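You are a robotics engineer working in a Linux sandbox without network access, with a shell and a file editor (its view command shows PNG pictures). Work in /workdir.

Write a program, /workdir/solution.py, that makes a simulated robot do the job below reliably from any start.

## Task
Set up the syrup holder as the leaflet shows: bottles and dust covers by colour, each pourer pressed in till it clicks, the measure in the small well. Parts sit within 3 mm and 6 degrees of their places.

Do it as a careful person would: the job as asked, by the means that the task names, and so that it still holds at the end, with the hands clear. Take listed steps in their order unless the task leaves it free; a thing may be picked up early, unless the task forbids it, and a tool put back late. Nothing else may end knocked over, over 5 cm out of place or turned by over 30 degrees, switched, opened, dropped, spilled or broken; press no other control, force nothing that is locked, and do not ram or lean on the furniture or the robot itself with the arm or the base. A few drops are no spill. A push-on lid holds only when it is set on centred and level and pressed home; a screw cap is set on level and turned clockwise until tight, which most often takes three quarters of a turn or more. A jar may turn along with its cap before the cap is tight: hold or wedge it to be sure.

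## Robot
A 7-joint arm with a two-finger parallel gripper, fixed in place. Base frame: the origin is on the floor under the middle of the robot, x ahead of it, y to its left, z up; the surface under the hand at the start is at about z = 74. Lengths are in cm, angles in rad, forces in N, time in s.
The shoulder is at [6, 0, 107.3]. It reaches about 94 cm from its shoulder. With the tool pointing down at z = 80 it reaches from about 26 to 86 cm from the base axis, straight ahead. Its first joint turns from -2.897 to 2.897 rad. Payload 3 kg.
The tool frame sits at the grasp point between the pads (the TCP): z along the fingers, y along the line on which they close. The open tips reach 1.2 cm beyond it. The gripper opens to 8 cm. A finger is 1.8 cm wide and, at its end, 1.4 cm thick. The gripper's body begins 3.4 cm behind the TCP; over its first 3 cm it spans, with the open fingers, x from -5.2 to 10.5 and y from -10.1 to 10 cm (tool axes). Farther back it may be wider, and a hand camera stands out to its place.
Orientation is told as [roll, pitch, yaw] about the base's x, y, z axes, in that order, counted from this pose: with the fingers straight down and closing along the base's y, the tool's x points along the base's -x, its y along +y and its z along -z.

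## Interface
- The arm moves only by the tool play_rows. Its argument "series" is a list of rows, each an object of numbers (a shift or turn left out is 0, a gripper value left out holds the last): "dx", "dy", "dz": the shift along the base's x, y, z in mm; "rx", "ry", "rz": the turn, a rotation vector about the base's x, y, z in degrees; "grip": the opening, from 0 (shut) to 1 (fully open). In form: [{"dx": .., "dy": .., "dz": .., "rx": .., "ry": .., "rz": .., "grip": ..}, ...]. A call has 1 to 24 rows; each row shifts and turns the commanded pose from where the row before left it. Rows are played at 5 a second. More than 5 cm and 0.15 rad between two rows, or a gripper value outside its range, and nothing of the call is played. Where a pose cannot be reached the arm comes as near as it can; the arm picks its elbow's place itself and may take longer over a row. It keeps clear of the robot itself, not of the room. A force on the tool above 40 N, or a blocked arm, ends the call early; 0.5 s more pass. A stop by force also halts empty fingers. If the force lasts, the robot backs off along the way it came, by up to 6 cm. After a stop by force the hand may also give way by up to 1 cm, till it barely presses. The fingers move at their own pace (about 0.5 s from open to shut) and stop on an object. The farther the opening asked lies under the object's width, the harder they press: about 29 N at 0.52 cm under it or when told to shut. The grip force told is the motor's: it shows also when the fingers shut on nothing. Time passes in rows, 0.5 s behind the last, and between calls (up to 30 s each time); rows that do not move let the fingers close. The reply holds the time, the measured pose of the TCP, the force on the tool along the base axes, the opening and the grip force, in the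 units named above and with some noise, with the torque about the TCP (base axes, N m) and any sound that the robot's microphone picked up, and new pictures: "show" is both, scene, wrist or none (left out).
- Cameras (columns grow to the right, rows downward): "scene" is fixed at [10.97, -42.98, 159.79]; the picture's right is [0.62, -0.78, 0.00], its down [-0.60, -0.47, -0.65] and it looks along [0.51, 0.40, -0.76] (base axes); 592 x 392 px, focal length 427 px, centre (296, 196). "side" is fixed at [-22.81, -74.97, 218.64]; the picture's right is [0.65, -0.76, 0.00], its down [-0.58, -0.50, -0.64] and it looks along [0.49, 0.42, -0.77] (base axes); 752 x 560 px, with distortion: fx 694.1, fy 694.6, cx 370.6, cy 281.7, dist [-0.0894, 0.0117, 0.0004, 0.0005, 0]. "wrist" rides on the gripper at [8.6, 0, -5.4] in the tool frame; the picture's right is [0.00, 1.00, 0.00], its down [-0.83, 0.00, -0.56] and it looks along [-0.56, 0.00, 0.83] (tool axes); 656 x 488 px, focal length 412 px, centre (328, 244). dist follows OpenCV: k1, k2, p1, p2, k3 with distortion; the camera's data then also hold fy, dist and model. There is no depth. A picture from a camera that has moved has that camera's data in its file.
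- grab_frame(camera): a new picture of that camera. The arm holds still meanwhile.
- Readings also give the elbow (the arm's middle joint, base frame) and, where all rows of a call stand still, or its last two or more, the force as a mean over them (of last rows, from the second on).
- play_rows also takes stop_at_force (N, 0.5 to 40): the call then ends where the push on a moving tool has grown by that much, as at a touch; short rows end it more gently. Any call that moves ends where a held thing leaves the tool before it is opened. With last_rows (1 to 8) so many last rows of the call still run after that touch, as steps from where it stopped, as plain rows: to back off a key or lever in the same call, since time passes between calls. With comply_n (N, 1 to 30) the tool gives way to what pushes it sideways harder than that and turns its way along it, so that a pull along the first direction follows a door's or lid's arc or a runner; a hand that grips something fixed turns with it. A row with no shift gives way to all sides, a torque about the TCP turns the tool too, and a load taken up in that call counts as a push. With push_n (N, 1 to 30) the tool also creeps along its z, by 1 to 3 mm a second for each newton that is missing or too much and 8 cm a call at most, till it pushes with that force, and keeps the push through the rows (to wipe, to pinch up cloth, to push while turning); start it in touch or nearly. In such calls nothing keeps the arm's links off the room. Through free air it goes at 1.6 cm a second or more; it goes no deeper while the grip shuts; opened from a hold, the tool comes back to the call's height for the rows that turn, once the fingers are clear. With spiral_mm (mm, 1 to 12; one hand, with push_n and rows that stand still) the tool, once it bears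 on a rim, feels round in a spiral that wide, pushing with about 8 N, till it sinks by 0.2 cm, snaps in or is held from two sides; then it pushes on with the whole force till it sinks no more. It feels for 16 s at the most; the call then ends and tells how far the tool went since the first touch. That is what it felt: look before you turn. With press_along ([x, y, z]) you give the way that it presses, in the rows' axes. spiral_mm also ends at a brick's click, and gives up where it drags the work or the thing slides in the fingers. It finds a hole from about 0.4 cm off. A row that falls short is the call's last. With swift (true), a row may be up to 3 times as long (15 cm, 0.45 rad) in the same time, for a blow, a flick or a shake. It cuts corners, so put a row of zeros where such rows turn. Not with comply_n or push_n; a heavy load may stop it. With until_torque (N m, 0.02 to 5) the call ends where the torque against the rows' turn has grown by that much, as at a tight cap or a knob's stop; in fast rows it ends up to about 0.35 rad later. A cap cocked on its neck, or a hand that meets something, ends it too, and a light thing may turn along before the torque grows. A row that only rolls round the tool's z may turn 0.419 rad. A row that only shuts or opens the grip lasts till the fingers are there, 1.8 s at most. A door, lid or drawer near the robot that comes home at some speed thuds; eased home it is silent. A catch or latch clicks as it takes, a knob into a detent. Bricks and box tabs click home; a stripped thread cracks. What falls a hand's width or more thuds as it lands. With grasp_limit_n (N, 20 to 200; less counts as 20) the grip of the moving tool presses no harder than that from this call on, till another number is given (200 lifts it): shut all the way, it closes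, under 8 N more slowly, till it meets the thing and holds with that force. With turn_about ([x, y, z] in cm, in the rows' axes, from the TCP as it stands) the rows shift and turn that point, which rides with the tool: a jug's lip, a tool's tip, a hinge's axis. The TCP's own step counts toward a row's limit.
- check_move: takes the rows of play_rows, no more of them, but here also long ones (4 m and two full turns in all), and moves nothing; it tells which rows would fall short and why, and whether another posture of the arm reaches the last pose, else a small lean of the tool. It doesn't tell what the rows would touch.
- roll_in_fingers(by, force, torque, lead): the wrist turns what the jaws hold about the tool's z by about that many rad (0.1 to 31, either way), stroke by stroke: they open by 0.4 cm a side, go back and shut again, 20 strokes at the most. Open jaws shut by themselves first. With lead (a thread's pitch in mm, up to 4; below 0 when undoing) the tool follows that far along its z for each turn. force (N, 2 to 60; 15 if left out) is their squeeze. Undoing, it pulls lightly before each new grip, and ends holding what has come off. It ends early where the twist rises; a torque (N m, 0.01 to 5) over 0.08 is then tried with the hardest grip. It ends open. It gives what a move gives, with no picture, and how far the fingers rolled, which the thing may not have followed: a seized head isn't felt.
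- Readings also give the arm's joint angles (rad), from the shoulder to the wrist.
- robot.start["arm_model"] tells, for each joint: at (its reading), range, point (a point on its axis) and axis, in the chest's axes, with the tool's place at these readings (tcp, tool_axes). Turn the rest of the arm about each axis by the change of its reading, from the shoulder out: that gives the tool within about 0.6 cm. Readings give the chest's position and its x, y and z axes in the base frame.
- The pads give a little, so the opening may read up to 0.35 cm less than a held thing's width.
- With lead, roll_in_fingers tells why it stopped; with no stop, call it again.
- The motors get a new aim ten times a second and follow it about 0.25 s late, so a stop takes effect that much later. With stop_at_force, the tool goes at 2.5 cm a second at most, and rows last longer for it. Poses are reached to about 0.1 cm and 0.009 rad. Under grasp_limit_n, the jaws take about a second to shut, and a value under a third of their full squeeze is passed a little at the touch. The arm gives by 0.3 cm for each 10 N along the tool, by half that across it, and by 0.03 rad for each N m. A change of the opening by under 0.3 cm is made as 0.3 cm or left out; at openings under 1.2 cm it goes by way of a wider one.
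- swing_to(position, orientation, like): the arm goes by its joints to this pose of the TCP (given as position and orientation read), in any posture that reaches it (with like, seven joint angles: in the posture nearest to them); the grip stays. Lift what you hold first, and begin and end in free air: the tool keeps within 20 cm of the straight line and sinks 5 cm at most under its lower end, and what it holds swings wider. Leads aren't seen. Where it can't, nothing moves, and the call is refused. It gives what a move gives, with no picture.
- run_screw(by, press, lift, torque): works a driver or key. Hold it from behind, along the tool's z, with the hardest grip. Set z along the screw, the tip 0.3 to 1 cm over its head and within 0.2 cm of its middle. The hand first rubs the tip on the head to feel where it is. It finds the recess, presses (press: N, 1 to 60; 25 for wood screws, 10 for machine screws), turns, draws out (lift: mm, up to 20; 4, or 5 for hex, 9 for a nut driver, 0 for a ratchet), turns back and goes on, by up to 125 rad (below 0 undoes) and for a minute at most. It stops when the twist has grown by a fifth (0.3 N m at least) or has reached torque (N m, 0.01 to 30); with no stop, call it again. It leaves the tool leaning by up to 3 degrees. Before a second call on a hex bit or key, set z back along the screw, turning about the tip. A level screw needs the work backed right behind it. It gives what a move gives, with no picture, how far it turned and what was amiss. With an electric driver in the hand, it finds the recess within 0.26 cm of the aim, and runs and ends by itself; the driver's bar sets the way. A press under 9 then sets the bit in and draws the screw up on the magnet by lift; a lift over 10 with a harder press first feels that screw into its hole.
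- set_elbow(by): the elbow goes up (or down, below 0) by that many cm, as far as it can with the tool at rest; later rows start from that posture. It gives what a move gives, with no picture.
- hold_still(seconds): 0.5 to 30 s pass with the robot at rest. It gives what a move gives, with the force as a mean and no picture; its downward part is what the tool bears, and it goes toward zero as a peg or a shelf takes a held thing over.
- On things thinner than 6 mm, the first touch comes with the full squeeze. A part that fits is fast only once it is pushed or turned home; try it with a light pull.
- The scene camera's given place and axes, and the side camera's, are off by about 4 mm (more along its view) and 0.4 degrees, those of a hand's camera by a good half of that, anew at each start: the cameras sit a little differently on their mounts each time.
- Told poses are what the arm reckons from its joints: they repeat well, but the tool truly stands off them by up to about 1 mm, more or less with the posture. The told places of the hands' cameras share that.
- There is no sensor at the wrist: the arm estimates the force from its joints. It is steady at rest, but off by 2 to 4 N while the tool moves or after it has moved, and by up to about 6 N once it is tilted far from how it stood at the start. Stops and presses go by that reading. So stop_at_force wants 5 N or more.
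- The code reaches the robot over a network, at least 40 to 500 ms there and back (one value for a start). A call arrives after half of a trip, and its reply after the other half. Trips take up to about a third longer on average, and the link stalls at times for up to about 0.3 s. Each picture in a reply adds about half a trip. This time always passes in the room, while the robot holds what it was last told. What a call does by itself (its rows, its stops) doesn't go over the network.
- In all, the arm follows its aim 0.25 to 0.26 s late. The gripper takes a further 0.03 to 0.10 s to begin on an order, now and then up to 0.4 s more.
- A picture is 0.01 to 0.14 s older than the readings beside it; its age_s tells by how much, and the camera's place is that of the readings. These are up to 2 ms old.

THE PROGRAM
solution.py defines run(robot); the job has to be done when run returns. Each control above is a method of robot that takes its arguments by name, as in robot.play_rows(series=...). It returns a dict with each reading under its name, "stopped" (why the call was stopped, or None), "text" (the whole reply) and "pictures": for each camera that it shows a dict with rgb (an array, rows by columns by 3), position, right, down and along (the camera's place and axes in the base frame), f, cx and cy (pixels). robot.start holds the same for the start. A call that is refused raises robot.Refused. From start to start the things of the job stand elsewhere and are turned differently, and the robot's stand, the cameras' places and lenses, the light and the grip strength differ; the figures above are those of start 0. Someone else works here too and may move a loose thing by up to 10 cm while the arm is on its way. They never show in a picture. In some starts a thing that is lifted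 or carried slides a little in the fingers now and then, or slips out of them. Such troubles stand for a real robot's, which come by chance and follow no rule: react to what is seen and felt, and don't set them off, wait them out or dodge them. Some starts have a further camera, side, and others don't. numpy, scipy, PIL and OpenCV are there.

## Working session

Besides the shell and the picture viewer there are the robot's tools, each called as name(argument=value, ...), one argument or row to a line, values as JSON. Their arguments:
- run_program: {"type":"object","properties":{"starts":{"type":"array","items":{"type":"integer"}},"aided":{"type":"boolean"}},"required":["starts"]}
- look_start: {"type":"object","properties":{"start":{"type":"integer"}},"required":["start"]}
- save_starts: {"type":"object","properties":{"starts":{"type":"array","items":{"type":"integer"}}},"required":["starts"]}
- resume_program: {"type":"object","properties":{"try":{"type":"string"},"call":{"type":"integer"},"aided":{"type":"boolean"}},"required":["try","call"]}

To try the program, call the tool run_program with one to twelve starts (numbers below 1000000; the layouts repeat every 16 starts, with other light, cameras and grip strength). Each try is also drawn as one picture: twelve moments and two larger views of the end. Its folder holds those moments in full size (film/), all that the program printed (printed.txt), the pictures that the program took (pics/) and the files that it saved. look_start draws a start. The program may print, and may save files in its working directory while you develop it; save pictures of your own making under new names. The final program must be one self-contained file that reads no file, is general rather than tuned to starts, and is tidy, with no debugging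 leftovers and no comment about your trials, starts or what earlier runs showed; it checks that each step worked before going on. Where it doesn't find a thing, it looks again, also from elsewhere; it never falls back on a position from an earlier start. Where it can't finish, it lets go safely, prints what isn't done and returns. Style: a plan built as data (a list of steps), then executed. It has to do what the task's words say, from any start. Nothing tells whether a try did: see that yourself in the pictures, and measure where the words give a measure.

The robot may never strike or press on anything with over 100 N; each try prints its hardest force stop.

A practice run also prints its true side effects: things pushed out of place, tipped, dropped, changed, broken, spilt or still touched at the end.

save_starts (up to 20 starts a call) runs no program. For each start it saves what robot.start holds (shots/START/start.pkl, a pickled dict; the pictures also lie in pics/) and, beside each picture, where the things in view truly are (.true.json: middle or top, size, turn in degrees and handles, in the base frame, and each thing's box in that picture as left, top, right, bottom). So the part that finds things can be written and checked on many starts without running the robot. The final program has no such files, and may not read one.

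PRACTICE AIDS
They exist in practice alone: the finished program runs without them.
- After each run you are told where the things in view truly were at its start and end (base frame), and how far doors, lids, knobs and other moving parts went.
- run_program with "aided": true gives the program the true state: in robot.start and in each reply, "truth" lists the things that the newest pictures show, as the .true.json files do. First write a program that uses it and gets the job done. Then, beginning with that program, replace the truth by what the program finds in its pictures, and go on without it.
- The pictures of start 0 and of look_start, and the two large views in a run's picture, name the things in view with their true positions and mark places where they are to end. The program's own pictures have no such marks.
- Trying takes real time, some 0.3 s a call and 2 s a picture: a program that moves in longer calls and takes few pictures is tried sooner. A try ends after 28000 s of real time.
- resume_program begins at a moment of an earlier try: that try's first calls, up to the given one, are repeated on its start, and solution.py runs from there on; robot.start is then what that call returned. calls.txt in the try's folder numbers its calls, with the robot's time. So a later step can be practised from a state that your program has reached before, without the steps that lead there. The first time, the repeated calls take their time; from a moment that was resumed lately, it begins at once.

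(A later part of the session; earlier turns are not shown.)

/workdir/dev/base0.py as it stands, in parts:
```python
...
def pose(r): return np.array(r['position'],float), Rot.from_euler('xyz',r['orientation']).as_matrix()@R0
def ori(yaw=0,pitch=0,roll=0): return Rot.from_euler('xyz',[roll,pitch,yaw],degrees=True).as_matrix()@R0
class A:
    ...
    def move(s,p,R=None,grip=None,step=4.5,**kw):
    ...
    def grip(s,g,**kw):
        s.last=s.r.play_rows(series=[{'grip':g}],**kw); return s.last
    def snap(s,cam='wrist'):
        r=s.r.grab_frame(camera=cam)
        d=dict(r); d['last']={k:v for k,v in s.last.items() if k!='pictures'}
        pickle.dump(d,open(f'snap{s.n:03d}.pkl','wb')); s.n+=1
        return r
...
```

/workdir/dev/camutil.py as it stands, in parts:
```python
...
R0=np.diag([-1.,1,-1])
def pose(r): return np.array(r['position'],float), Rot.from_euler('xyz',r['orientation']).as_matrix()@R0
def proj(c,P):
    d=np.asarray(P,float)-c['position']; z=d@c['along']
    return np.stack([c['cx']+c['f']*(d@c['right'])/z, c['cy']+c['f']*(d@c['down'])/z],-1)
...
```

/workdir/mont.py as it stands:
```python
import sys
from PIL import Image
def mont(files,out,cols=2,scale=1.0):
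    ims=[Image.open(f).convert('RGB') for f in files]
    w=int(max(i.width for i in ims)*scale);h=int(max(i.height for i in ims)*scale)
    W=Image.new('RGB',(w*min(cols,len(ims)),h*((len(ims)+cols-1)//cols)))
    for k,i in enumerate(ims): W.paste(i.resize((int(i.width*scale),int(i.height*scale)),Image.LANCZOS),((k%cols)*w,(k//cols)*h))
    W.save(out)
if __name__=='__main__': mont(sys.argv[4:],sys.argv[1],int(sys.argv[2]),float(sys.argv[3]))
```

View /workdir/v/a.png

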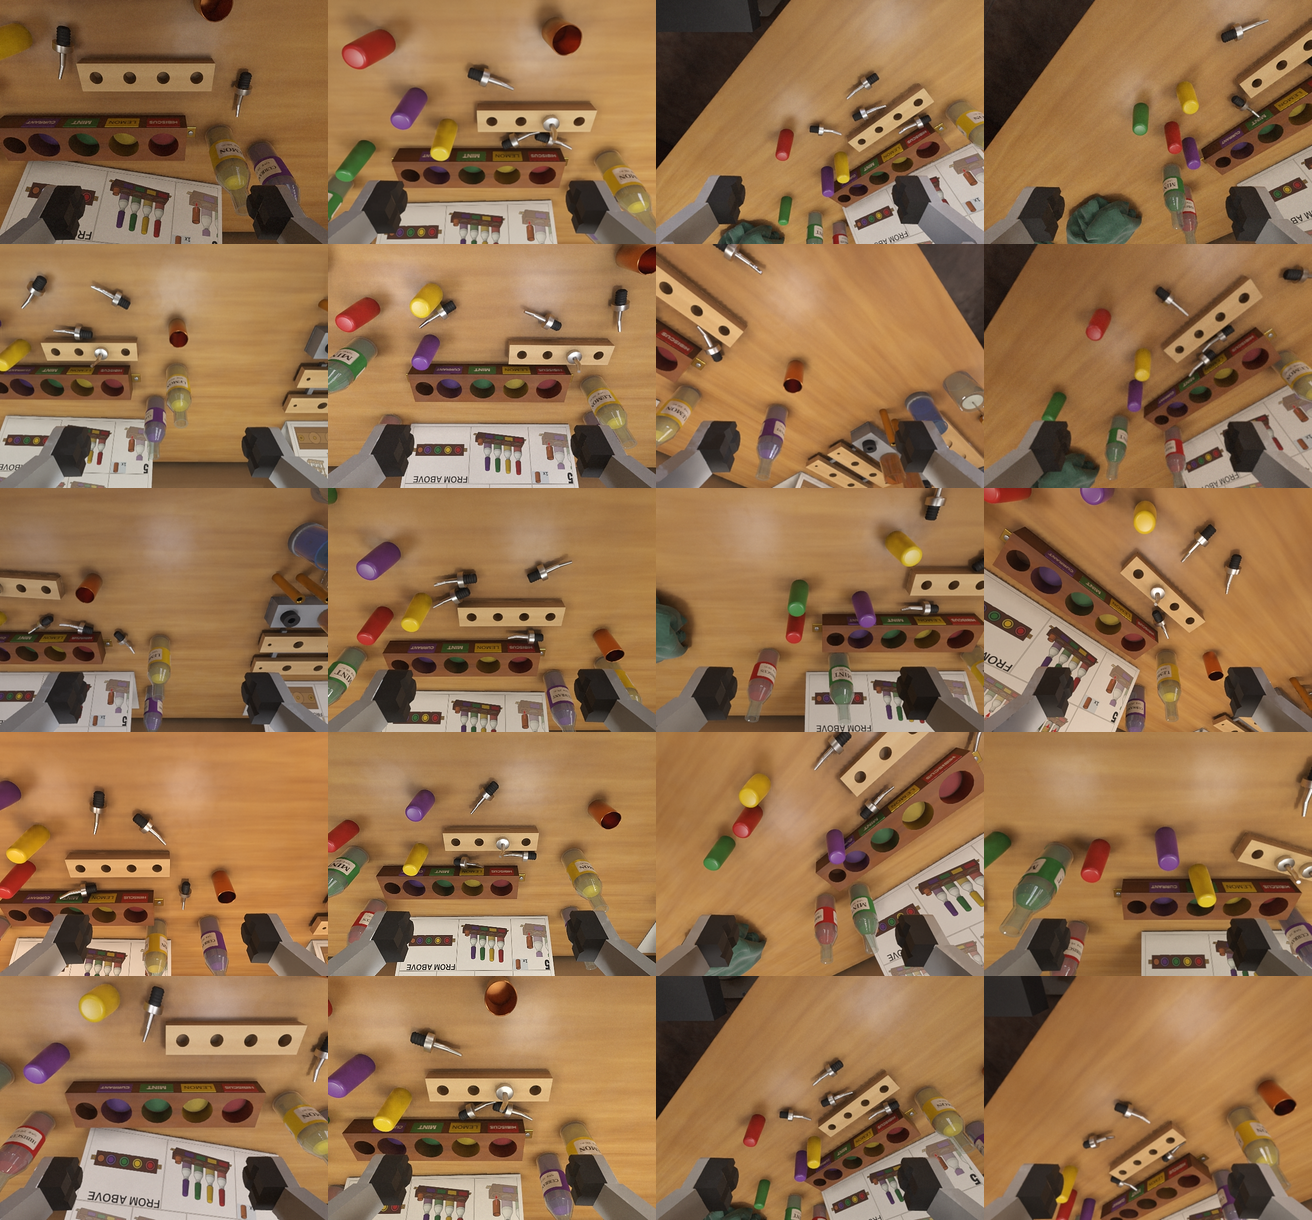

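```bash
cd /workdir; cat dev/base0.py > solution.py; cat >> solution.py <<'E'
def run(robot):
    a=A(robot)
    p=pose(a.last)[0]
    a.move([p[0],p[1],116])
    azs=[-48,-16,16,48]
    if p[1]>0: azs=azs[::-1]
    for az in azs:
        r=np.radians(az)
        a.move([55*np.cos(r),55*np.sin(r),118],ori(az,12)); a.snap()
E
```

```text
(no output)
```

run_program(
  starts=[208,209,210,211,212,213,214,215],
  aided=true,
)

```text
start 208: the program ran to its end; ended at 12 s after 9 calls; force stops 0; side effects: none; picture: runs/009_start208/film.png
truly, at the start (base frame, cm): red syrup bottle middle [73.5, -28.3, 82.0], turned -125.0 degrees; red dust cover middle [55.8, -14.9, 77.9], turned -116.0 degrees; yellow syrup bottle middle [74.9, 11.9, 82.0], turned -172.0 degrees; yellow dust cover middle [47.9, -9.4, 77.9], turned -145.0 degrees; green syrup bottle middle [69.2, -36.9, 82.0], turned -69.0 degrees; green dust cover middle [45.5, -34.9, 77.9], turned 88.0 degrees; purple syrup bottle middle [73.9, 25.2, 82.0], turned 143.0 degrees; purple dust cover middle [40.0, -11.9, 77.9], turned -113.0 degrees; copper thimble measure middle [58.8, 25.9, 77.1], turned 94.0 degrees; steel pourer middle [63.2, 18.4, 75.3], turned -3.0 degrees; steel pourer middle [46.7, 11.6, 75.3], turned 44.0 degrees; steel pourer middle [43.5, 2.5, 75.3], turned -93.0 degrees; steel pourer middle [61.2, -4.8, 75.8], turned 33.0 degrees; brass spacer middle [47.7, 51.0, 78.6], turned -90.0 degrees; pourer block middle [54.4, 5.0, 75.3], turned -90.0 degrees; blue reservoir middle [39.9, 54.0, 78.2], turned -90.0 degrees
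truly, at the end (base frame, cm): red syrup bottle middle [73.5, -28.3, 82.0], turned -125.0 degrees; red dust cover middle [55.8, -14.9, 77.9], turned -116.0 degrees; yellow syrup bottle middle [74.9, 11.9, 82.0], turned -172.0 degrees; yellow dust cover middle [47.9, -9.4, 77.9], turned -145.0 degrees; green syrup bottle middle [69.2, -36.9, 82.0], turned -69.0 degrees; green dust cover middle [45.5, -34.9, 77.9], turned 88.0 degrees; purple syrup bottle middle [73.9, 25.2, 82.0], turned 143.0 degrees; purple dust cover middle [40.0, -11.9, 77.9], turned -113.0 degrees; copper thimble measure middle [58.8, 25.9, 77.1], turned 94.0 degrees; steel pourer middle [63.2, 18.4, 75.3], turned -3.0 degrees; steel pourer middle [46.7, 11.6, 75.3], turned 44.0 degrees; steel pourer middle [43.5, 2.5, 75.3], turned -93.0 degrees; steel pourer middle [61.2, -4.8, 75.8], turned 33.0 degrees

start 209: the program ran to its end; ended at 10 s after 9 calls; force stops 0; side effects: none; picture: runs/009_start209/film.png
truly, at the start (base frame, cm): red syrup bottle middle [76.4, -22.1, 82.0], turned -149.0 degrees; red dust cover middle [52.1, -20.4, 77.9], turned 51.0 degrees; yellow syrup bottle middle [60.2, 29.4, 82.0], turned -114.0 degrees; yellow dust cover middle [57.9, -6.3, 77.9], turned -85.0 degrees; green syrup bottle middle [59.4, -21.5, 82.0], turned -103.0 degrees; green dust cover middle [48.3, -30.6, 77.9], turned 134.0 degrees; purple syrup bottle middle [79.7, 32.9, 82.0], turned 9.0 degrees; purple dust cover middle [45.8, -2.9, 77.9], turned 109.0 degrees; copper thimble measure middle [47.8, 31.7, 77.1], turned -46.0 degrees; steel pourer middle [58.6, 16.5, 75.3], turned -95.0 degrees; steel pourer middle [54.4, 12.5, 78.3], turned -90.0 degrees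; steel pourer middle [45.3, 8.5, 75.3], turned -41.0 degrees; steel pourer middle [60.6, 5.0, 75.9], turned -113.0 degrees; pourer block middle [54.4, 10.0, 75.3], turned -90.0 degrees
truly, at the end (base frame, cm): red syrup bottle middle [76.4, -22.1, 82.0], turned -149.0 degrees; red dust cover middle [52.1, -20.4, 77.9], turned 51.0 degrees; yellow syrup bottle middle [60.2, 29.4, 82.0], turned -114.0 degrees; yellow dust cover middle [57.9, -6.3, 77.9], turned -85.0 degrees; green syrup bottle middle [59.4, -21.5, 82.0], turned -103.0 degrees; green dust cover middle [48.3, -30.6, 77.9], turned 134.0 degrees; purple syrup bottle middle [79.7, 32.9, 82.0], turned 9.0 degrees; purple dust cover middle [45.8, -2.9, 77.9], turned 109.0 degrees; copper thimble measure middle [47.8, 31.7, 77.1], turned -46.0 degrees; steel pourer middle [58.6, 16.5, 75.3], turned -95.0 degrees; steel pourer middle [54.4, 12.5, 78.3], turned -90.0 degrees; steel pourer middle [45.3, 8.5, 75.3], turned -41.0 degrees; steel pourer middle [60.6, 5.0, 75.9], turned -113.0 degrees; brass spacer middle [47.7, 56.0, 78.6], turned -90.0 degrees; blue reservoir middle [39.9, 59.0, 78.2], turned -90.0 degrees

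start 210: the program ran to its end; ended at 13 s after 9 calls; force stops 0; side effects: none; picture: runs/009_start210/film.png
truly, at the start (base frame, cm): red syrup bottle middle [75.3, 34.9, 82.0], turned -15.0 degrees; red dust cover middle [50.9, 20.7, 77.9], turned -36.0 degrees; yellow syrup bottle middle [24.6, 72.1, 82.0], turned -26.0 degrees; yellow dust cover middle [45.5, 22.9, 77.9], turned -134.0 degrees; green syrup bottle middle [71.8, 43.3, 82.0], turned -46.0 degrees; green dust cover middle [57.9, 13.7, 77.9], turned 60.0 degrees; purple syrup bottle middle [41.4, 80.6, 82.0], turned 50.0 degrees; purple dust cover middle [56.4, 36.6, 77.9], turned 25.0 degrees; copper thimble measure middle [22.0, 51.8, 77.1], turned 91.0 degrees; steel pourer middle [36.4, 57.9, 75.3], turned 1.0 degrees; steel pourer middle [31.4, 34.4, 75.3], turned 127.0 degrees; steel pourer middle [40.1, 35.3, 75.3], turned 33.0 degrees; steel pourer middle [48.4, 44.0, 75.3], turned 64.0 degrees; brass spacer middle [1.2, 73.3, 78.6], turned -45.0 degrees; blue reservoir middle [-6.4, 69.9, 78.2], turned -45.0 degrees; glass beaker middle [-13.2, 63.9, 77.3], turned -45.0 degrees
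truly, at the end (base frame, cm): red syrup bottle middle [75.3, 34.9, 82.0], turned -15.0 degrees; red dust cover middle [50.9, 20.7, 77.9], turned -36.0 degrees; yellow syrup bottle middle [24.6, 72.1, 82.0], turned -26.0 degrees; yellow dust cover middle [45.5, 22.9, 77.9], turned -134.0 degrees; green syrup bottle middle [71.8, 43.3, 82.0], turned -46.0 degrees; green dust cover middle [57.9, 13.7, 77.9], turned 60.0 degrees; purple syrup bottle middle [41.4, 80.6, 82.0], turned 50.0 degrees; purple dust cover middle [56.4, 36.6, 77.9], turned 25.0 degrees; copper thimble measure middle [22.0, 51.8, 77.1], turned 91.0 degrees; steel pourer middle [36.4, 57.9, 75.3], turned 1.0 degrees; steel pourer middle [31.4, 34.4, 75.3], turned 127.0 degrees; steel pourer middle [40.1, 35.3, 75.3], turned 33.0 degrees; steel pourer middle [48.4, 44.0, 75.3], turned 64.0 degrees

start 211: the program ran to its end; ended at 11 s after 9 calls; force stops 0; side effects: none; picture: runs/009_start211/film.png
truly, at the start (base frame, cm): red syrup bottle middle [77.7, -8.4, 82.0], turned 53.0 degrees; red dust cover middle [55.3, 0.0, 77.9], turned 51.0 degrees; yellow syrup bottle middle [69.1, 50.9, 82.0], turned -111.0 degrees; yellow dust cover middle [60.7, 18.0, 77.9], turned -67.0 degrees; green syrup bottle middle [56.8, -7.7, 82.0], turned 140.0 degrees; green dust cover middle [53.8, -17.2, 77.9], turned -19.0 degrees; purple syrup bottle middle [72.9, 39.6, 82.0], turned 157.0 degrees; purple dust cover middle [53.0, 11.4, 77.9], turned 10.0 degrees; copper thimble measure middle [50.2, 50.6, 77.1], turned -27.0 degrees; steel pourer middle [46.5, 41.9, 75.3], turned 134.0 degrees; steel pourer middle [58.1, 36.3, 78.3], turned -107.0 degrees; steel pourer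 middle [56.6, 31.5, 78.3], turned -107.0 degrees; steel pourer middle [44.8, 31.7, 75.3], turned 4.0 degrees
truly, at the end (base frame, cm): red syrup bottle middle [77.7, -8.4, 82.0], turned 53.0 degrees; red dust cover middle [55.3, 0.0, 77.9], turned 51.0 degrees; yellow syrup bottle middle [69.1, 50.9, 82.0], turned -111.0 degrees; yellow dust cover middle [60.7, 18.0, 77.9], turned -67.0 degrees; green syrup bottle middle [56.8, -7.7, 82.0], turned 140.0 degrees; green dust cover middle [53.8, -17.2, 77.9], turned -19.0 degrees; purple syrup bottle middle [72.9, 39.6, 82.0], turned 157.0 degrees; purple dust cover middle [53.0, 11.4, 77.9], turned 10.0 degrees; copper thimble measure middle [50.2, 50.6, 77.1], turned -27.0 degrees; steel pourer middle [46.5, 41.9, 75.3], turned 134.0 degrees; steel pourer middle [58.1, 36.3, 78.3], turned -107.0 degrees; steel pourer middle [56.6, 31.5, 78.3], turned -107.0 degrees; steel pourer middle [44.8, 31.7, 75.3], turned 4.0 degrees

start 212: the program ran to its end; ended at 13 s after 9 calls; force stops 0; side effects: none; picture: runs/009_start212/film.png
truly, at the start (base frame, cm): red syrup bottle middle [71.8, -35.0, 82.0], turned -110.0 degrees; red dust cover middle [39.9, -26.8, 77.9], turned -13.0 degrees; yellow syrup bottle middle [67.2, 13.2, 82.0], turned -104.0 degrees; yellow dust cover middle [49.1, -18.3, 77.9], turned -54.0 degrees; green syrup bottle middle [60.8, -39.0, 82.0], turned 45.0 degrees; green dust cover middle [53.0, -40.8, 77.9], turned -26.0 degrees; purple syrup bottle middle [71.1, 22.1, 82.0], turned 153.0 degrees; purple dust cover middle [57.3, -27.6, 77.9], turned 11.0 degrees; copper thimble measure middle [44.5, 8.3, 77.1], turned -99.0 degrees; steel pourer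 middle [57.9, 15.2, 75.3], turned -1.0 degrees; steel pourer middle [42.8, -6.7, 75.3], turned 88.0 degrees; steel pourer middle [39.7, 0.2, 75.3], turned -115.0 degrees; steel pourer middle [51.3, -12.1, 75.3], turned -96.0 degrees
truly, at the end (base frame, cm): red syrup bottle middle [71.8, -35.0, 82.0], turned -110.0 degrees; red dust cover middle [39.9, -26.8, 77.9], turned -13.0 degrees; yellow syrup bottle middle [67.2, 13.2, 82.0], turned -104.0 degrees; yellow dust cover middle [49.1, -18.3, 77.9], turned -54.0 degrees; green syrup bottle middle [60.8, -39.0, 82.0], turned 45.0 degrees; green dust cover middle [53.0, -40.8, 77.9], turned -26.0 degrees; purple syrup bottle middle [71.1, 22.1, 82.0], turned 153.0 degrees; purple dust cover middle [57.3, -27.6, 77.9], turned 11.0 degrees; copper thimble measure middle [44.5, 8.3, 77.1], turned -99.0 degrees; steel pourer middle [57.9, 15.2, 75.3], turned -1.0 degrees; steel pourer middle [42.8, -6.7, 75.3], turned 88.0 degrees; steel pourer middle [39.7, 0.2, 75.3], turned -115.0 degrees; steel pourer middle [51.3, -12.1, 75.3], turned -96.0 degrees; blue reservoir middle [39.9, 49.0, 78.2], turned -90.0 degrees; brass spacer middle [47.7, 46.0, 78.6], turned -90.0 degrees; brass spacer middle [47.7, 51.0, 78.6], turned -90.0 degrees

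start 213: the program ran to its end; ended at 14 s after 9 calls; force stops 0; side effects: none; picture: runs/009_start213/film.png
truly, at the start (base frame, cm): red syrup bottle middle [86.5, -9.6, 82.0], turned -10.0 degrees; red dust cover middle [41.9, 6.4, 77.9], turned -98.0 degrees; yellow syrup bottle middle [65.6, 46.8, 82.0], turned -105.0 degrees; yellow dust cover middle [57.2, 14.2, 77.9], turned 18.0 degrees; green syrup bottle middle [72.7, -12.2, 82.0], turned 104.0 degrees; green dust cover middle [62.3, -3.0, 77.9], turned -107.0 degrees; purple syrup bottle middle [74.6, 43.0, 82.0], turned -40.0 degrees; purple dust cover middle [51.0, 9.6, 77.9], turned 175.0 degrees; copper thimble measure middle [40.4, 31.5, 77.1], turned 159.0 degrees; steel pourer middle [59.7, 34.3, 75.3], turned 68.0 degrees; steel pourer middle [54.4, 32.5, 78.3], turned -90.0 degrees; steel pourer middle [58.9, 27.9, 75.3], turned 120.0 degrees; steel pourer middle [47.4, 22.5, 75.3], turned 147.0 degrees; pourer block middle [54.4, 30.0, 75.3], turned -90.0 degrees
truly, at the end (base frame, cm): red syrup bottle middle [86.5, -9.6, 82.0], turned -10.0 degrees; red dust cover middle [41.9, 6.4, 77.9], turned -98.0 degrees; yellow syrup bottle middle [65.6, 46.8, 82.0], turned -105.0 degrees; yellow dust cover middle [57.2, 14.2, 77.9], turned 18.0 degrees; green syrup bottle middle [72.7, -12.2, 82.0], turned 104.0 degrees; green dust cover middle [62.3, -3.0, 77.9], turned -107.0 degrees; purple syrup bottle middle [74.6, 43.0, 82.0], turned -40.0 degrees; purple dust cover middle [51.0, 9.6, 77.9], turned 175.0 degrees; copper thimble measure middle [40.4, 31.5, 77.1], turned 159.0 degrees; steel pourer middle [59.7, 34.3, 75.3], turned 68.0 degrees; steel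 pourer middle [54.4, 32.5, 78.3], turned -90.0 degrees; steel pourer middle [58.9, 27.9, 75.3], turned 120.0 degrees; steel pourer middle [47.4, 22.5, 75.3], turned 147.0 degrees

start 214: the program ran to its end; ended at 15 s after 9 calls; force stops 0; side effects: none; picture: runs/009_start214/film.png
truly, at the start (base frame, cm): red syrup bottle middle [81.1, 40.6, 82.0], turned 42.0 degrees; red dust cover middle [40.0, 25.6, 77.9], turned -70.0 degrees; yellow syrup bottle middle [32.9, 65.2, 82.0], turned 72.0 degrees; yellow dust cover middle [47.4, 39.4, 77.9], turned 118.0 degrees; green syrup bottle middle [75.0, 32.1, 82.0], turned -149.0 degrees; green dust cover middle [66.2, 23.2, 77.9], turned 47.0 degrees; purple syrup bottle middle [42.7, 80.2, 82.0], turned -144.0 degrees; purple dust cover middle [52.9, 35.8, 77.9], turned 165.0 degrees; copper thimble measure middle [26.2, 76.9, 77.1], turned 48.0 degrees; steel pourer middle [26.6, 42.4, 75.3], turned -50.0 degrees; steel pourer middle [36.2, 55.5, 75.3], turned -57.0 degrees; steel pourer middle [32.5, 44.7, 75.3], turned -164.0 degrees; steel pourer middle [37.8, 35.2, 75.3], turned 4.0 degrees; pourer block middle [34.9, 49.1, 75.3], turned -45.0 degrees
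truly, at the end (base frame, cm): red syrup bottle middle [81.1, 40.6, 82.0], turned 42.0 degrees; red dust cover middle [40.0, 25.6, 77.9], turned -70.0 degrees; yellow syrup bottle middle [32.9, 65.2, 82.0], turned 72.0 degrees; yellow dust cover middle [47.4, 39.4, 77.9], turned 118.0 degrees; green syrup bottle middle [75.0, 32.1, 82.0], turned -149.0 degrees; green dust cover middle [66.2, 23.2, 77.9], turned 47.0 degrees; purple syrup bottle middle [42.7, 80.2, 82.0], turned -144.0 degrees; purple dust cover middle [52.9, 35.8, 77.9], turned 165.0 degrees; copper thimble measure middle [26.2, 76.9, 77.1], turned 48.0 degrees; steel pourer middle [26.6, 42.4, 75.3], turned -50.0 degrees; steel pourer middle [36.2, 55.5, 75.3], turned -57.0 degrees; steel pourer middle [32.5, 44.7, 75.3], turned -164.0 degrees; steel pourer middle [37.8, 35.2, 75.3], turned 4.0 degrees

start 215: the program ran to its end; ended at 12 s after 9 calls; force stops 0; side effects: none; picture: runs/009_start215/film.png
truly, at the start (base frame, cm): red syrup bottle middle [86.6, 22.3, 82.0], turned 96.0 degrees; red dust cover middle [63.2, 17.6, 77.9], turned -55.0 degrees; yellow syrup bottle middle [35.7, 58.0, 82.0], turned 46.0 degrees; yellow dust cover middle [53.3, 19.7, 77.9], turned 85.0 degrees; green syrup bottle middle [77.6, 18.4, 82.0], turned 135.0 degrees; green dust cover middle [58.2, 10.5, 77.9], turned -152.0 degrees; purple syrup bottle middle [55.3, 58.4, 82.0], turned 13.0 degrees; purple dust cover middle [67.9, 22.1, 77.9], turned 141.0 degrees; copper thimble measure middle [29.0, 61.4, 77.1], turned 6.0 degrees; steel pourer middle [34.1, 36.3, 75.3], turned 61.0 degrees; steel pourer middle [44.5, 45.0, 75.3], turned 146.0 degrees; steel pourer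 middle [41.4, 28.7, 75.3], turned -169.0 degrees; steel pourer middle [56.8, 33.2, 75.3], turned -21.0 degrees; pourer block middle [45.5, 38.5, 75.3], turned -45.0 degrees
truly, at the end (base frame, cm): red syrup bottle middle [86.6, 22.3, 82.0], turned 96.0 degrees; red dust cover middle [63.2, 17.6, 77.9], turned -55.0 degrees; yellow syrup bottle middle [35.7, 58.0, 82.0], turned 46.0 degrees; yellow dust cover middle [53.3, 19.7, 77.9], turned 85.0 degrees; green syrup bottle middle [77.6, 18.4, 82.0], turned 135.0 degrees; green dust cover middle [58.2, 10.5, 77.9], turned -152.0 degrees; purple syrup bottle middle [55.3, 58.4, 82.0], turned 13.0 degrees; purple dust cover middle [67.9, 22.1, 77.9], turned 141.0 degrees; copper thimble measure middle [29.0, 61.4, 77.1], turned 6.0 degrees; steel pourer middle [34.1, 36.3, 75.3], turned 61.0 degrees; steel pourer middle [44.5, 45.0, 75.3], turned 146.0 degrees; steel pourer middle [41.4, 28.7, 75.3], turned -169.0 degrees; steel pourer middle [56.8, 33.2, 75.3], turned -21.0 degrees
```

```bash
cd /workdir; cat > dev/colstat.py <<'E'
import sys,glob,json; sys.path.insert(0,'/workdir/dev')
from camutil import *
from collections import defaultdict
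S=defaultdict(list)
def views():
    for f in glob.glob('/workdir/shots/*/start.pkl'):
        d=pickle.load(open(f,'rb')); yield d['pictures']['wrist'],json.load(open(f.replace('start.pkl','pics/000_wrist.true.json')))['things']
    for f in glob.glob('/workdir/runs/009*/snap*.pkl'):
        d=pickle.load(open(f,'rb')); yield d['pictures']['wrist'],d['truth']
for c,T in views():
    im=cv2.GaussianBlur(c['rgb'].astype('f4'),(0,0),1.0)
    px=im[:360].reshape(-1,3)[::7]
    ok=(px[:,0]>px[:,1]*1.15)&(px[:,1]>px[:,2]*1.2)&(px[:,0]>80)
    ref=np.median(px[ok],0); S['ref'].append(ref)
    def add(k,P):
        u,v=proj(c,P)
        if 5<u<650 and 5<v<350: S[k].append(im[int(v),int(u)]/ref*np.array([175,125,72]))
    for q in px[ok][::400]: S['table'].append(q/ref*np.array([175,125,72]))
    for t in T:
        P=np.array(t['centre']); n=t['name']; d=c['position']-P; d[2]=0; d/=np.linalg.norm(d); e=np.array([-d[1],d[0],0])
        for a in (-0.6,0,0.6):
            w=d*np.cos(a)+e*np.sin(a)
            if 'cover' in n: add(n,P+1.6*w+[0,0,1]); add(n+' top',P+[0,0,3.9]+0.6*w)
            if 'syrup' in n: add(n+' label',P+2.6*w+[0,0,-1.5]); add(n+' liq',P+2.6*w+[0,0,-6]); add(n+' surf',P+0.6*w+[0,0,3.6])
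            if 'measure' in n: add(n,P+1.8*w); add(n+' in',P+0.5*w+[0,0,3.1])
            if 'block' in n: add(n,P+0.6*w+[0,0,1.3])
for k in sorted(S):
    a=np.array(S[k],'f4'); h=cv2.cvtColor(a[None]/255,cv2.COLOR_RGB2HSV)[0]; h[:,0]=(h[:,0]+60)%360-60
    print(f'{k:32s}',len(a),np.median(a,0).round(),'H',np.percentile(h[:,0],[5,25,50,75,95]).round(),'S',np.percentile(h[:,1],[5,25,50,75,95]).round(2),'V',np.percentile(h[:,2],[5,50,95]).round(2))
E
python3 dev/colstat.py; python3 mont.py v/a.png 2 1 runs/009_start213/pics/00[57]_wrist.png runs/009_start214/pics/00[35]_wrist.png
```

```text
copper thimble measure           97 [128.  61.  23.] H [20. 21. 22. 24. 27.] S [0.68 0.75 0.81 0.86 0.89] V [0.41 0.5  0.56]
copper thimble measure in        92 [75. 17.  9.] H [ 3.  5.  7. 10. 17.] S [0.75 0.81 0.87 0.89 0.92] V [0.16 0.29 0.4 ]
green dust cover                 92 [63. 87. 36.] H [65. 78. 86. 92. 97.] S [0.55 0.57 0.58 0.59 0.6 ] V [0.27 0.34 0.38]
green dust cover top             84 [114. 152.  99.] H [ 96.  99. 103. 106. 108.] S [0.24 0.29 0.35 0.44 0.48] V [0.51 0.6  0.69]
green syrup bottle label         75 [141. 112.  85.] H [ 25.  27.  30.  45. 101.] S [0.29 0.33 0.38 0.46 0.58] V [0.31 0.55 0.73]
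green syrup bottle liq           94 [91. 79. 54.] H [29. 34. 37. 41. 47.] S [0.31 0.37 0.41 0.48 0.56] V [0.3  0.36 0.52]
green syrup bottle surf          40 [ 95. 114.  79.] H [ 49.  78.  94.  97. 104.] S [0.14 0.25 0.3  0.34 0.41] V [0.41 0.45 0.65]
pourer block                     96 [211. 169. 114.] H [33. 34. 34. 35. 35.] S [0.41 0.45 0.46 0.46 0.48] V [0.76 0.83 0.87]
purple dust cover                111 [92. 47. 74.] H [-51. -43. -36. -29. -12.] S [0.42 0.48 0.49 0.51 0.52] V [0.29 0.36 0.45]
purple dust cover top            103 [142.  96. 145.] H [-59. -49. 294. 296. 299.] S [0.18 0.28 0.33 0.38 0.45] V [0.51 0.57 0.67]
purple syrup bottle label        41 [138. 109.  86.] H [-50. -39.  27.  29.  30.] S [0.31 0.36 0.41 0.49 0.53] V [0.32 0.54 0.62]
purple syrup bottle liq          70 [95. 70. 59.] H [ 7. 13. 17. 21. 29.] S [0.28 0.33 0.38 0.44 0.55] V [0.33 0.37 0.51]
purple syrup bottle surf         5 [121.  92. 124.] H [293. 294. 294. 295. 295.] S [0.23 0.24 0.24 0.25 0.26] V [0.46 0.49 0.5 ]
red dust cover                   110 [138.  37.  24.] H [ 6.  7.  8. 10. 14.] S [0.77 0.81 0.83 0.84 0.85] V [0.43 0.54 0.61]
red dust cover top               96 [197.  94.  85.] H [3. 4. 5. 6. 8.] S [0.4  0.5  0.58 0.66 0.74] V [0.72 0.77 0.86]
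red syrup bottle label           38 [158. 129. 102.] H [ 4.  7. 28. 29. 31.] S [0.29 0.32 0.37 0.74 0.84] V [0.49 0.62 0.71]
red syrup bottle liq             64 [108.  70.  54.] H [14. 16. 18. 21. 24.] S [0.42 0.47 0.49 0.53 0.57] V [0.38 0.42 0.48]
red syrup bottle surf            14 [142.  87.  80.] H [-1.  6.  7.  8.  9.] S [0.22 0.37 0.44 0.45 0.5 ] V [0.53 0.56 0.68]
ref                              68 [169. 122.  73.] H [30. 30. 31. 32. 33.] S [0.51 0.55 0.57 0.59 0.61] V [0.59 0.66 0.79]
table                            4520 [175. 125.  72.] H [26. 29. 30. 31. 33.] S [0.45 0.56 0.59 0.61 0.65] V [0.46 0.69 0.77]
yellow dust cover                137 [166. 118.  17.] H [37. 39. 41. 42. 44.] S [0.82 0.87 0.9  0.91 0.92] V [0.54 0.65 0.73]
yellow dust cover top            114 [227. 192.  72.] H [43. 45. 46. 47. 47.] S [0.41 0.59 0.69 0.72 0.79] V [0.85 0.89 0.95]
yellow syrup bottle label        90 [153. 116.  83.] H [26. 28. 30. 38. 40.] S [0.3  0.37 0.43 0.81 0.92] V [0.51 0.6  0.7 ]
yellow syrup bottle liq          106 [119.  86.  49.] H [29. 31. 32. 33. 35.] S [0.52 0.56 0.58 0.6  0.63] V [0.38 0.47 0.55]
yellow syrup bottle surf         47 [186. 161.  69.] H [45. 46. 47. 48. 48.] S [0.51 0.61 0.63 0.65 0.68] V [0.67 0.73 0.79]Traceback (most recent call last):
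  File "/workdir/mont.py", line 9, in <module>
    if __name__=='__main__': mont(sys.argv[4:],sys.argv[1],int(sys.argv[2]),float(sys.argv[3]))
                             ~~~~^^^^^^^^^^^^^^^^^^^^^^^^^^^^^^^^^^^^^^^^^^^^^^^^^^^^^^^^^^^^^^
  File "/workdir/mont.py", line 4, in mont
    ims=[Image.open(f).convert('RGB') for f in files]
         ~~~~~~~~~~^^^
    fp = builtins.open(filename, "rb")
FileNotFoundError: [Errno 2] No such file or directory: 'runs/009_start213/pics/00[57]_wrist.png'
```

View /workdir/v/a.png

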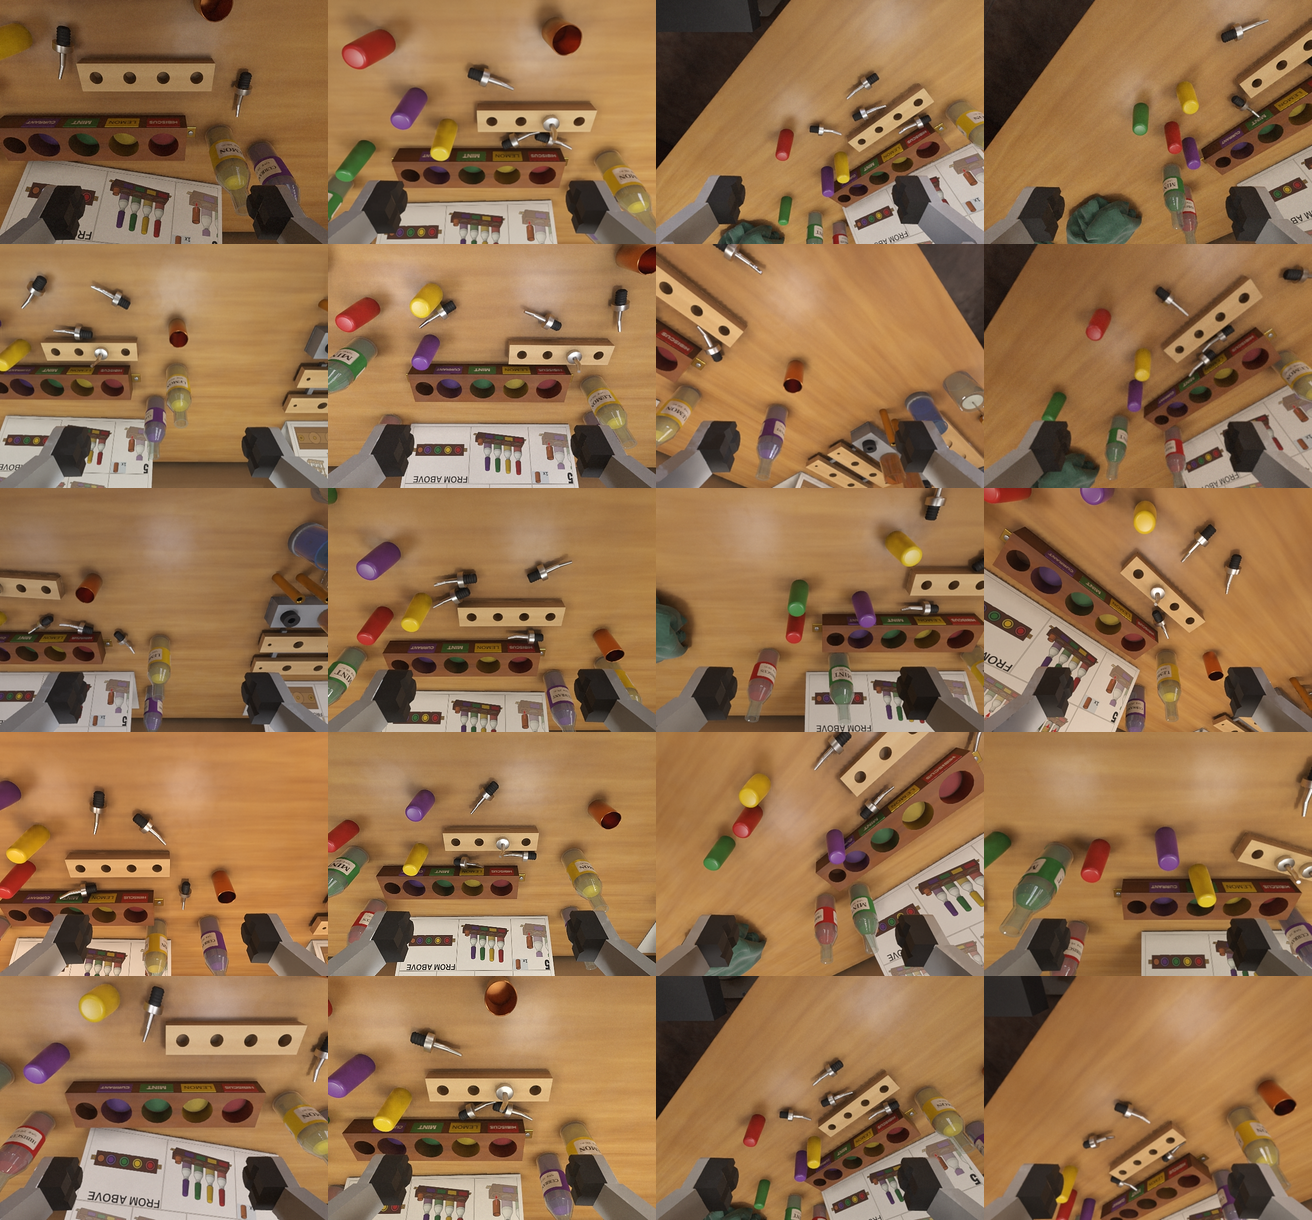

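```bash
cd /workdir; cat dev/base0.py > solution.py; cat >> solution.py <<'E'
def run(robot):
    a=A(robot)
    names=[t['name'] for t in robot.start['truth'] if ('dust' in t['name'] or 'syrup bottle' in t['name'] or 'measure' in t['name']) and np.hypot(*t['centre'][:2])<84]
    def T(n):
        t=[t for t in a.last['truth'] if t['name']==n][0]; return np.array(t['centre']),t['tilt']
    for n in names:
        c,_=T(n); c0=c.copy()
        az=np.degrees(np.arctan2(c[1],c[0])); R=ori(az)
        up={'b':6.3,'c':2.2,'m':1.6}['b' if 'bottle' in n else 'c' if 'cover' in n else 'm']
        log=[]
        def mv(tag,p,**k):
            r=a.move(p,R,**k); c,t=T(n); d=c-np.array(r['position'])
            log.append(f"{tag}:{np.round(c-c0,1) if tag[0]=='a' else np.round(d+[0,0,up],1)}t{t:.0f} w{r['gripper_width']}"+(' STOP' if r['stopped'] else '')+(' '+str(r['heard']) if 'heard' in r else ''))
            return r
        p=pose(a.last)[0]
        a.move([p[0],p[1],106]); mv('a0',[c[0],c[1],106],grip=0.7)
        c,_=T(n); mv('a1',c+[0,0,up+8]); c,_=T(n); mv('a2',c+[0,0,up+3]); c,_=T(n); mv('a3',c+[0,0,up]); c,_=T(n)
        g=c+[0,0,up]; a.grip(0)
        for tag,d,st in (('l1',[0,0,1.5],1),('l2',[0,0,5],2),('l3',[0,0,18],3),('c1',[-12,0,18],3),('c2',[0,0,18],3),('d',[0,0,0.2],3)):
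            r=mv(tag,g+d,step=st)
            if r['gripper_width']<0.5: break
        a.grip(0.7)
        print(n,' '.join(log).replace(' 0. ',' 0 ').replace('-0. ','0 ').replace('  ',' '))
E
```

```text
(no output)
```

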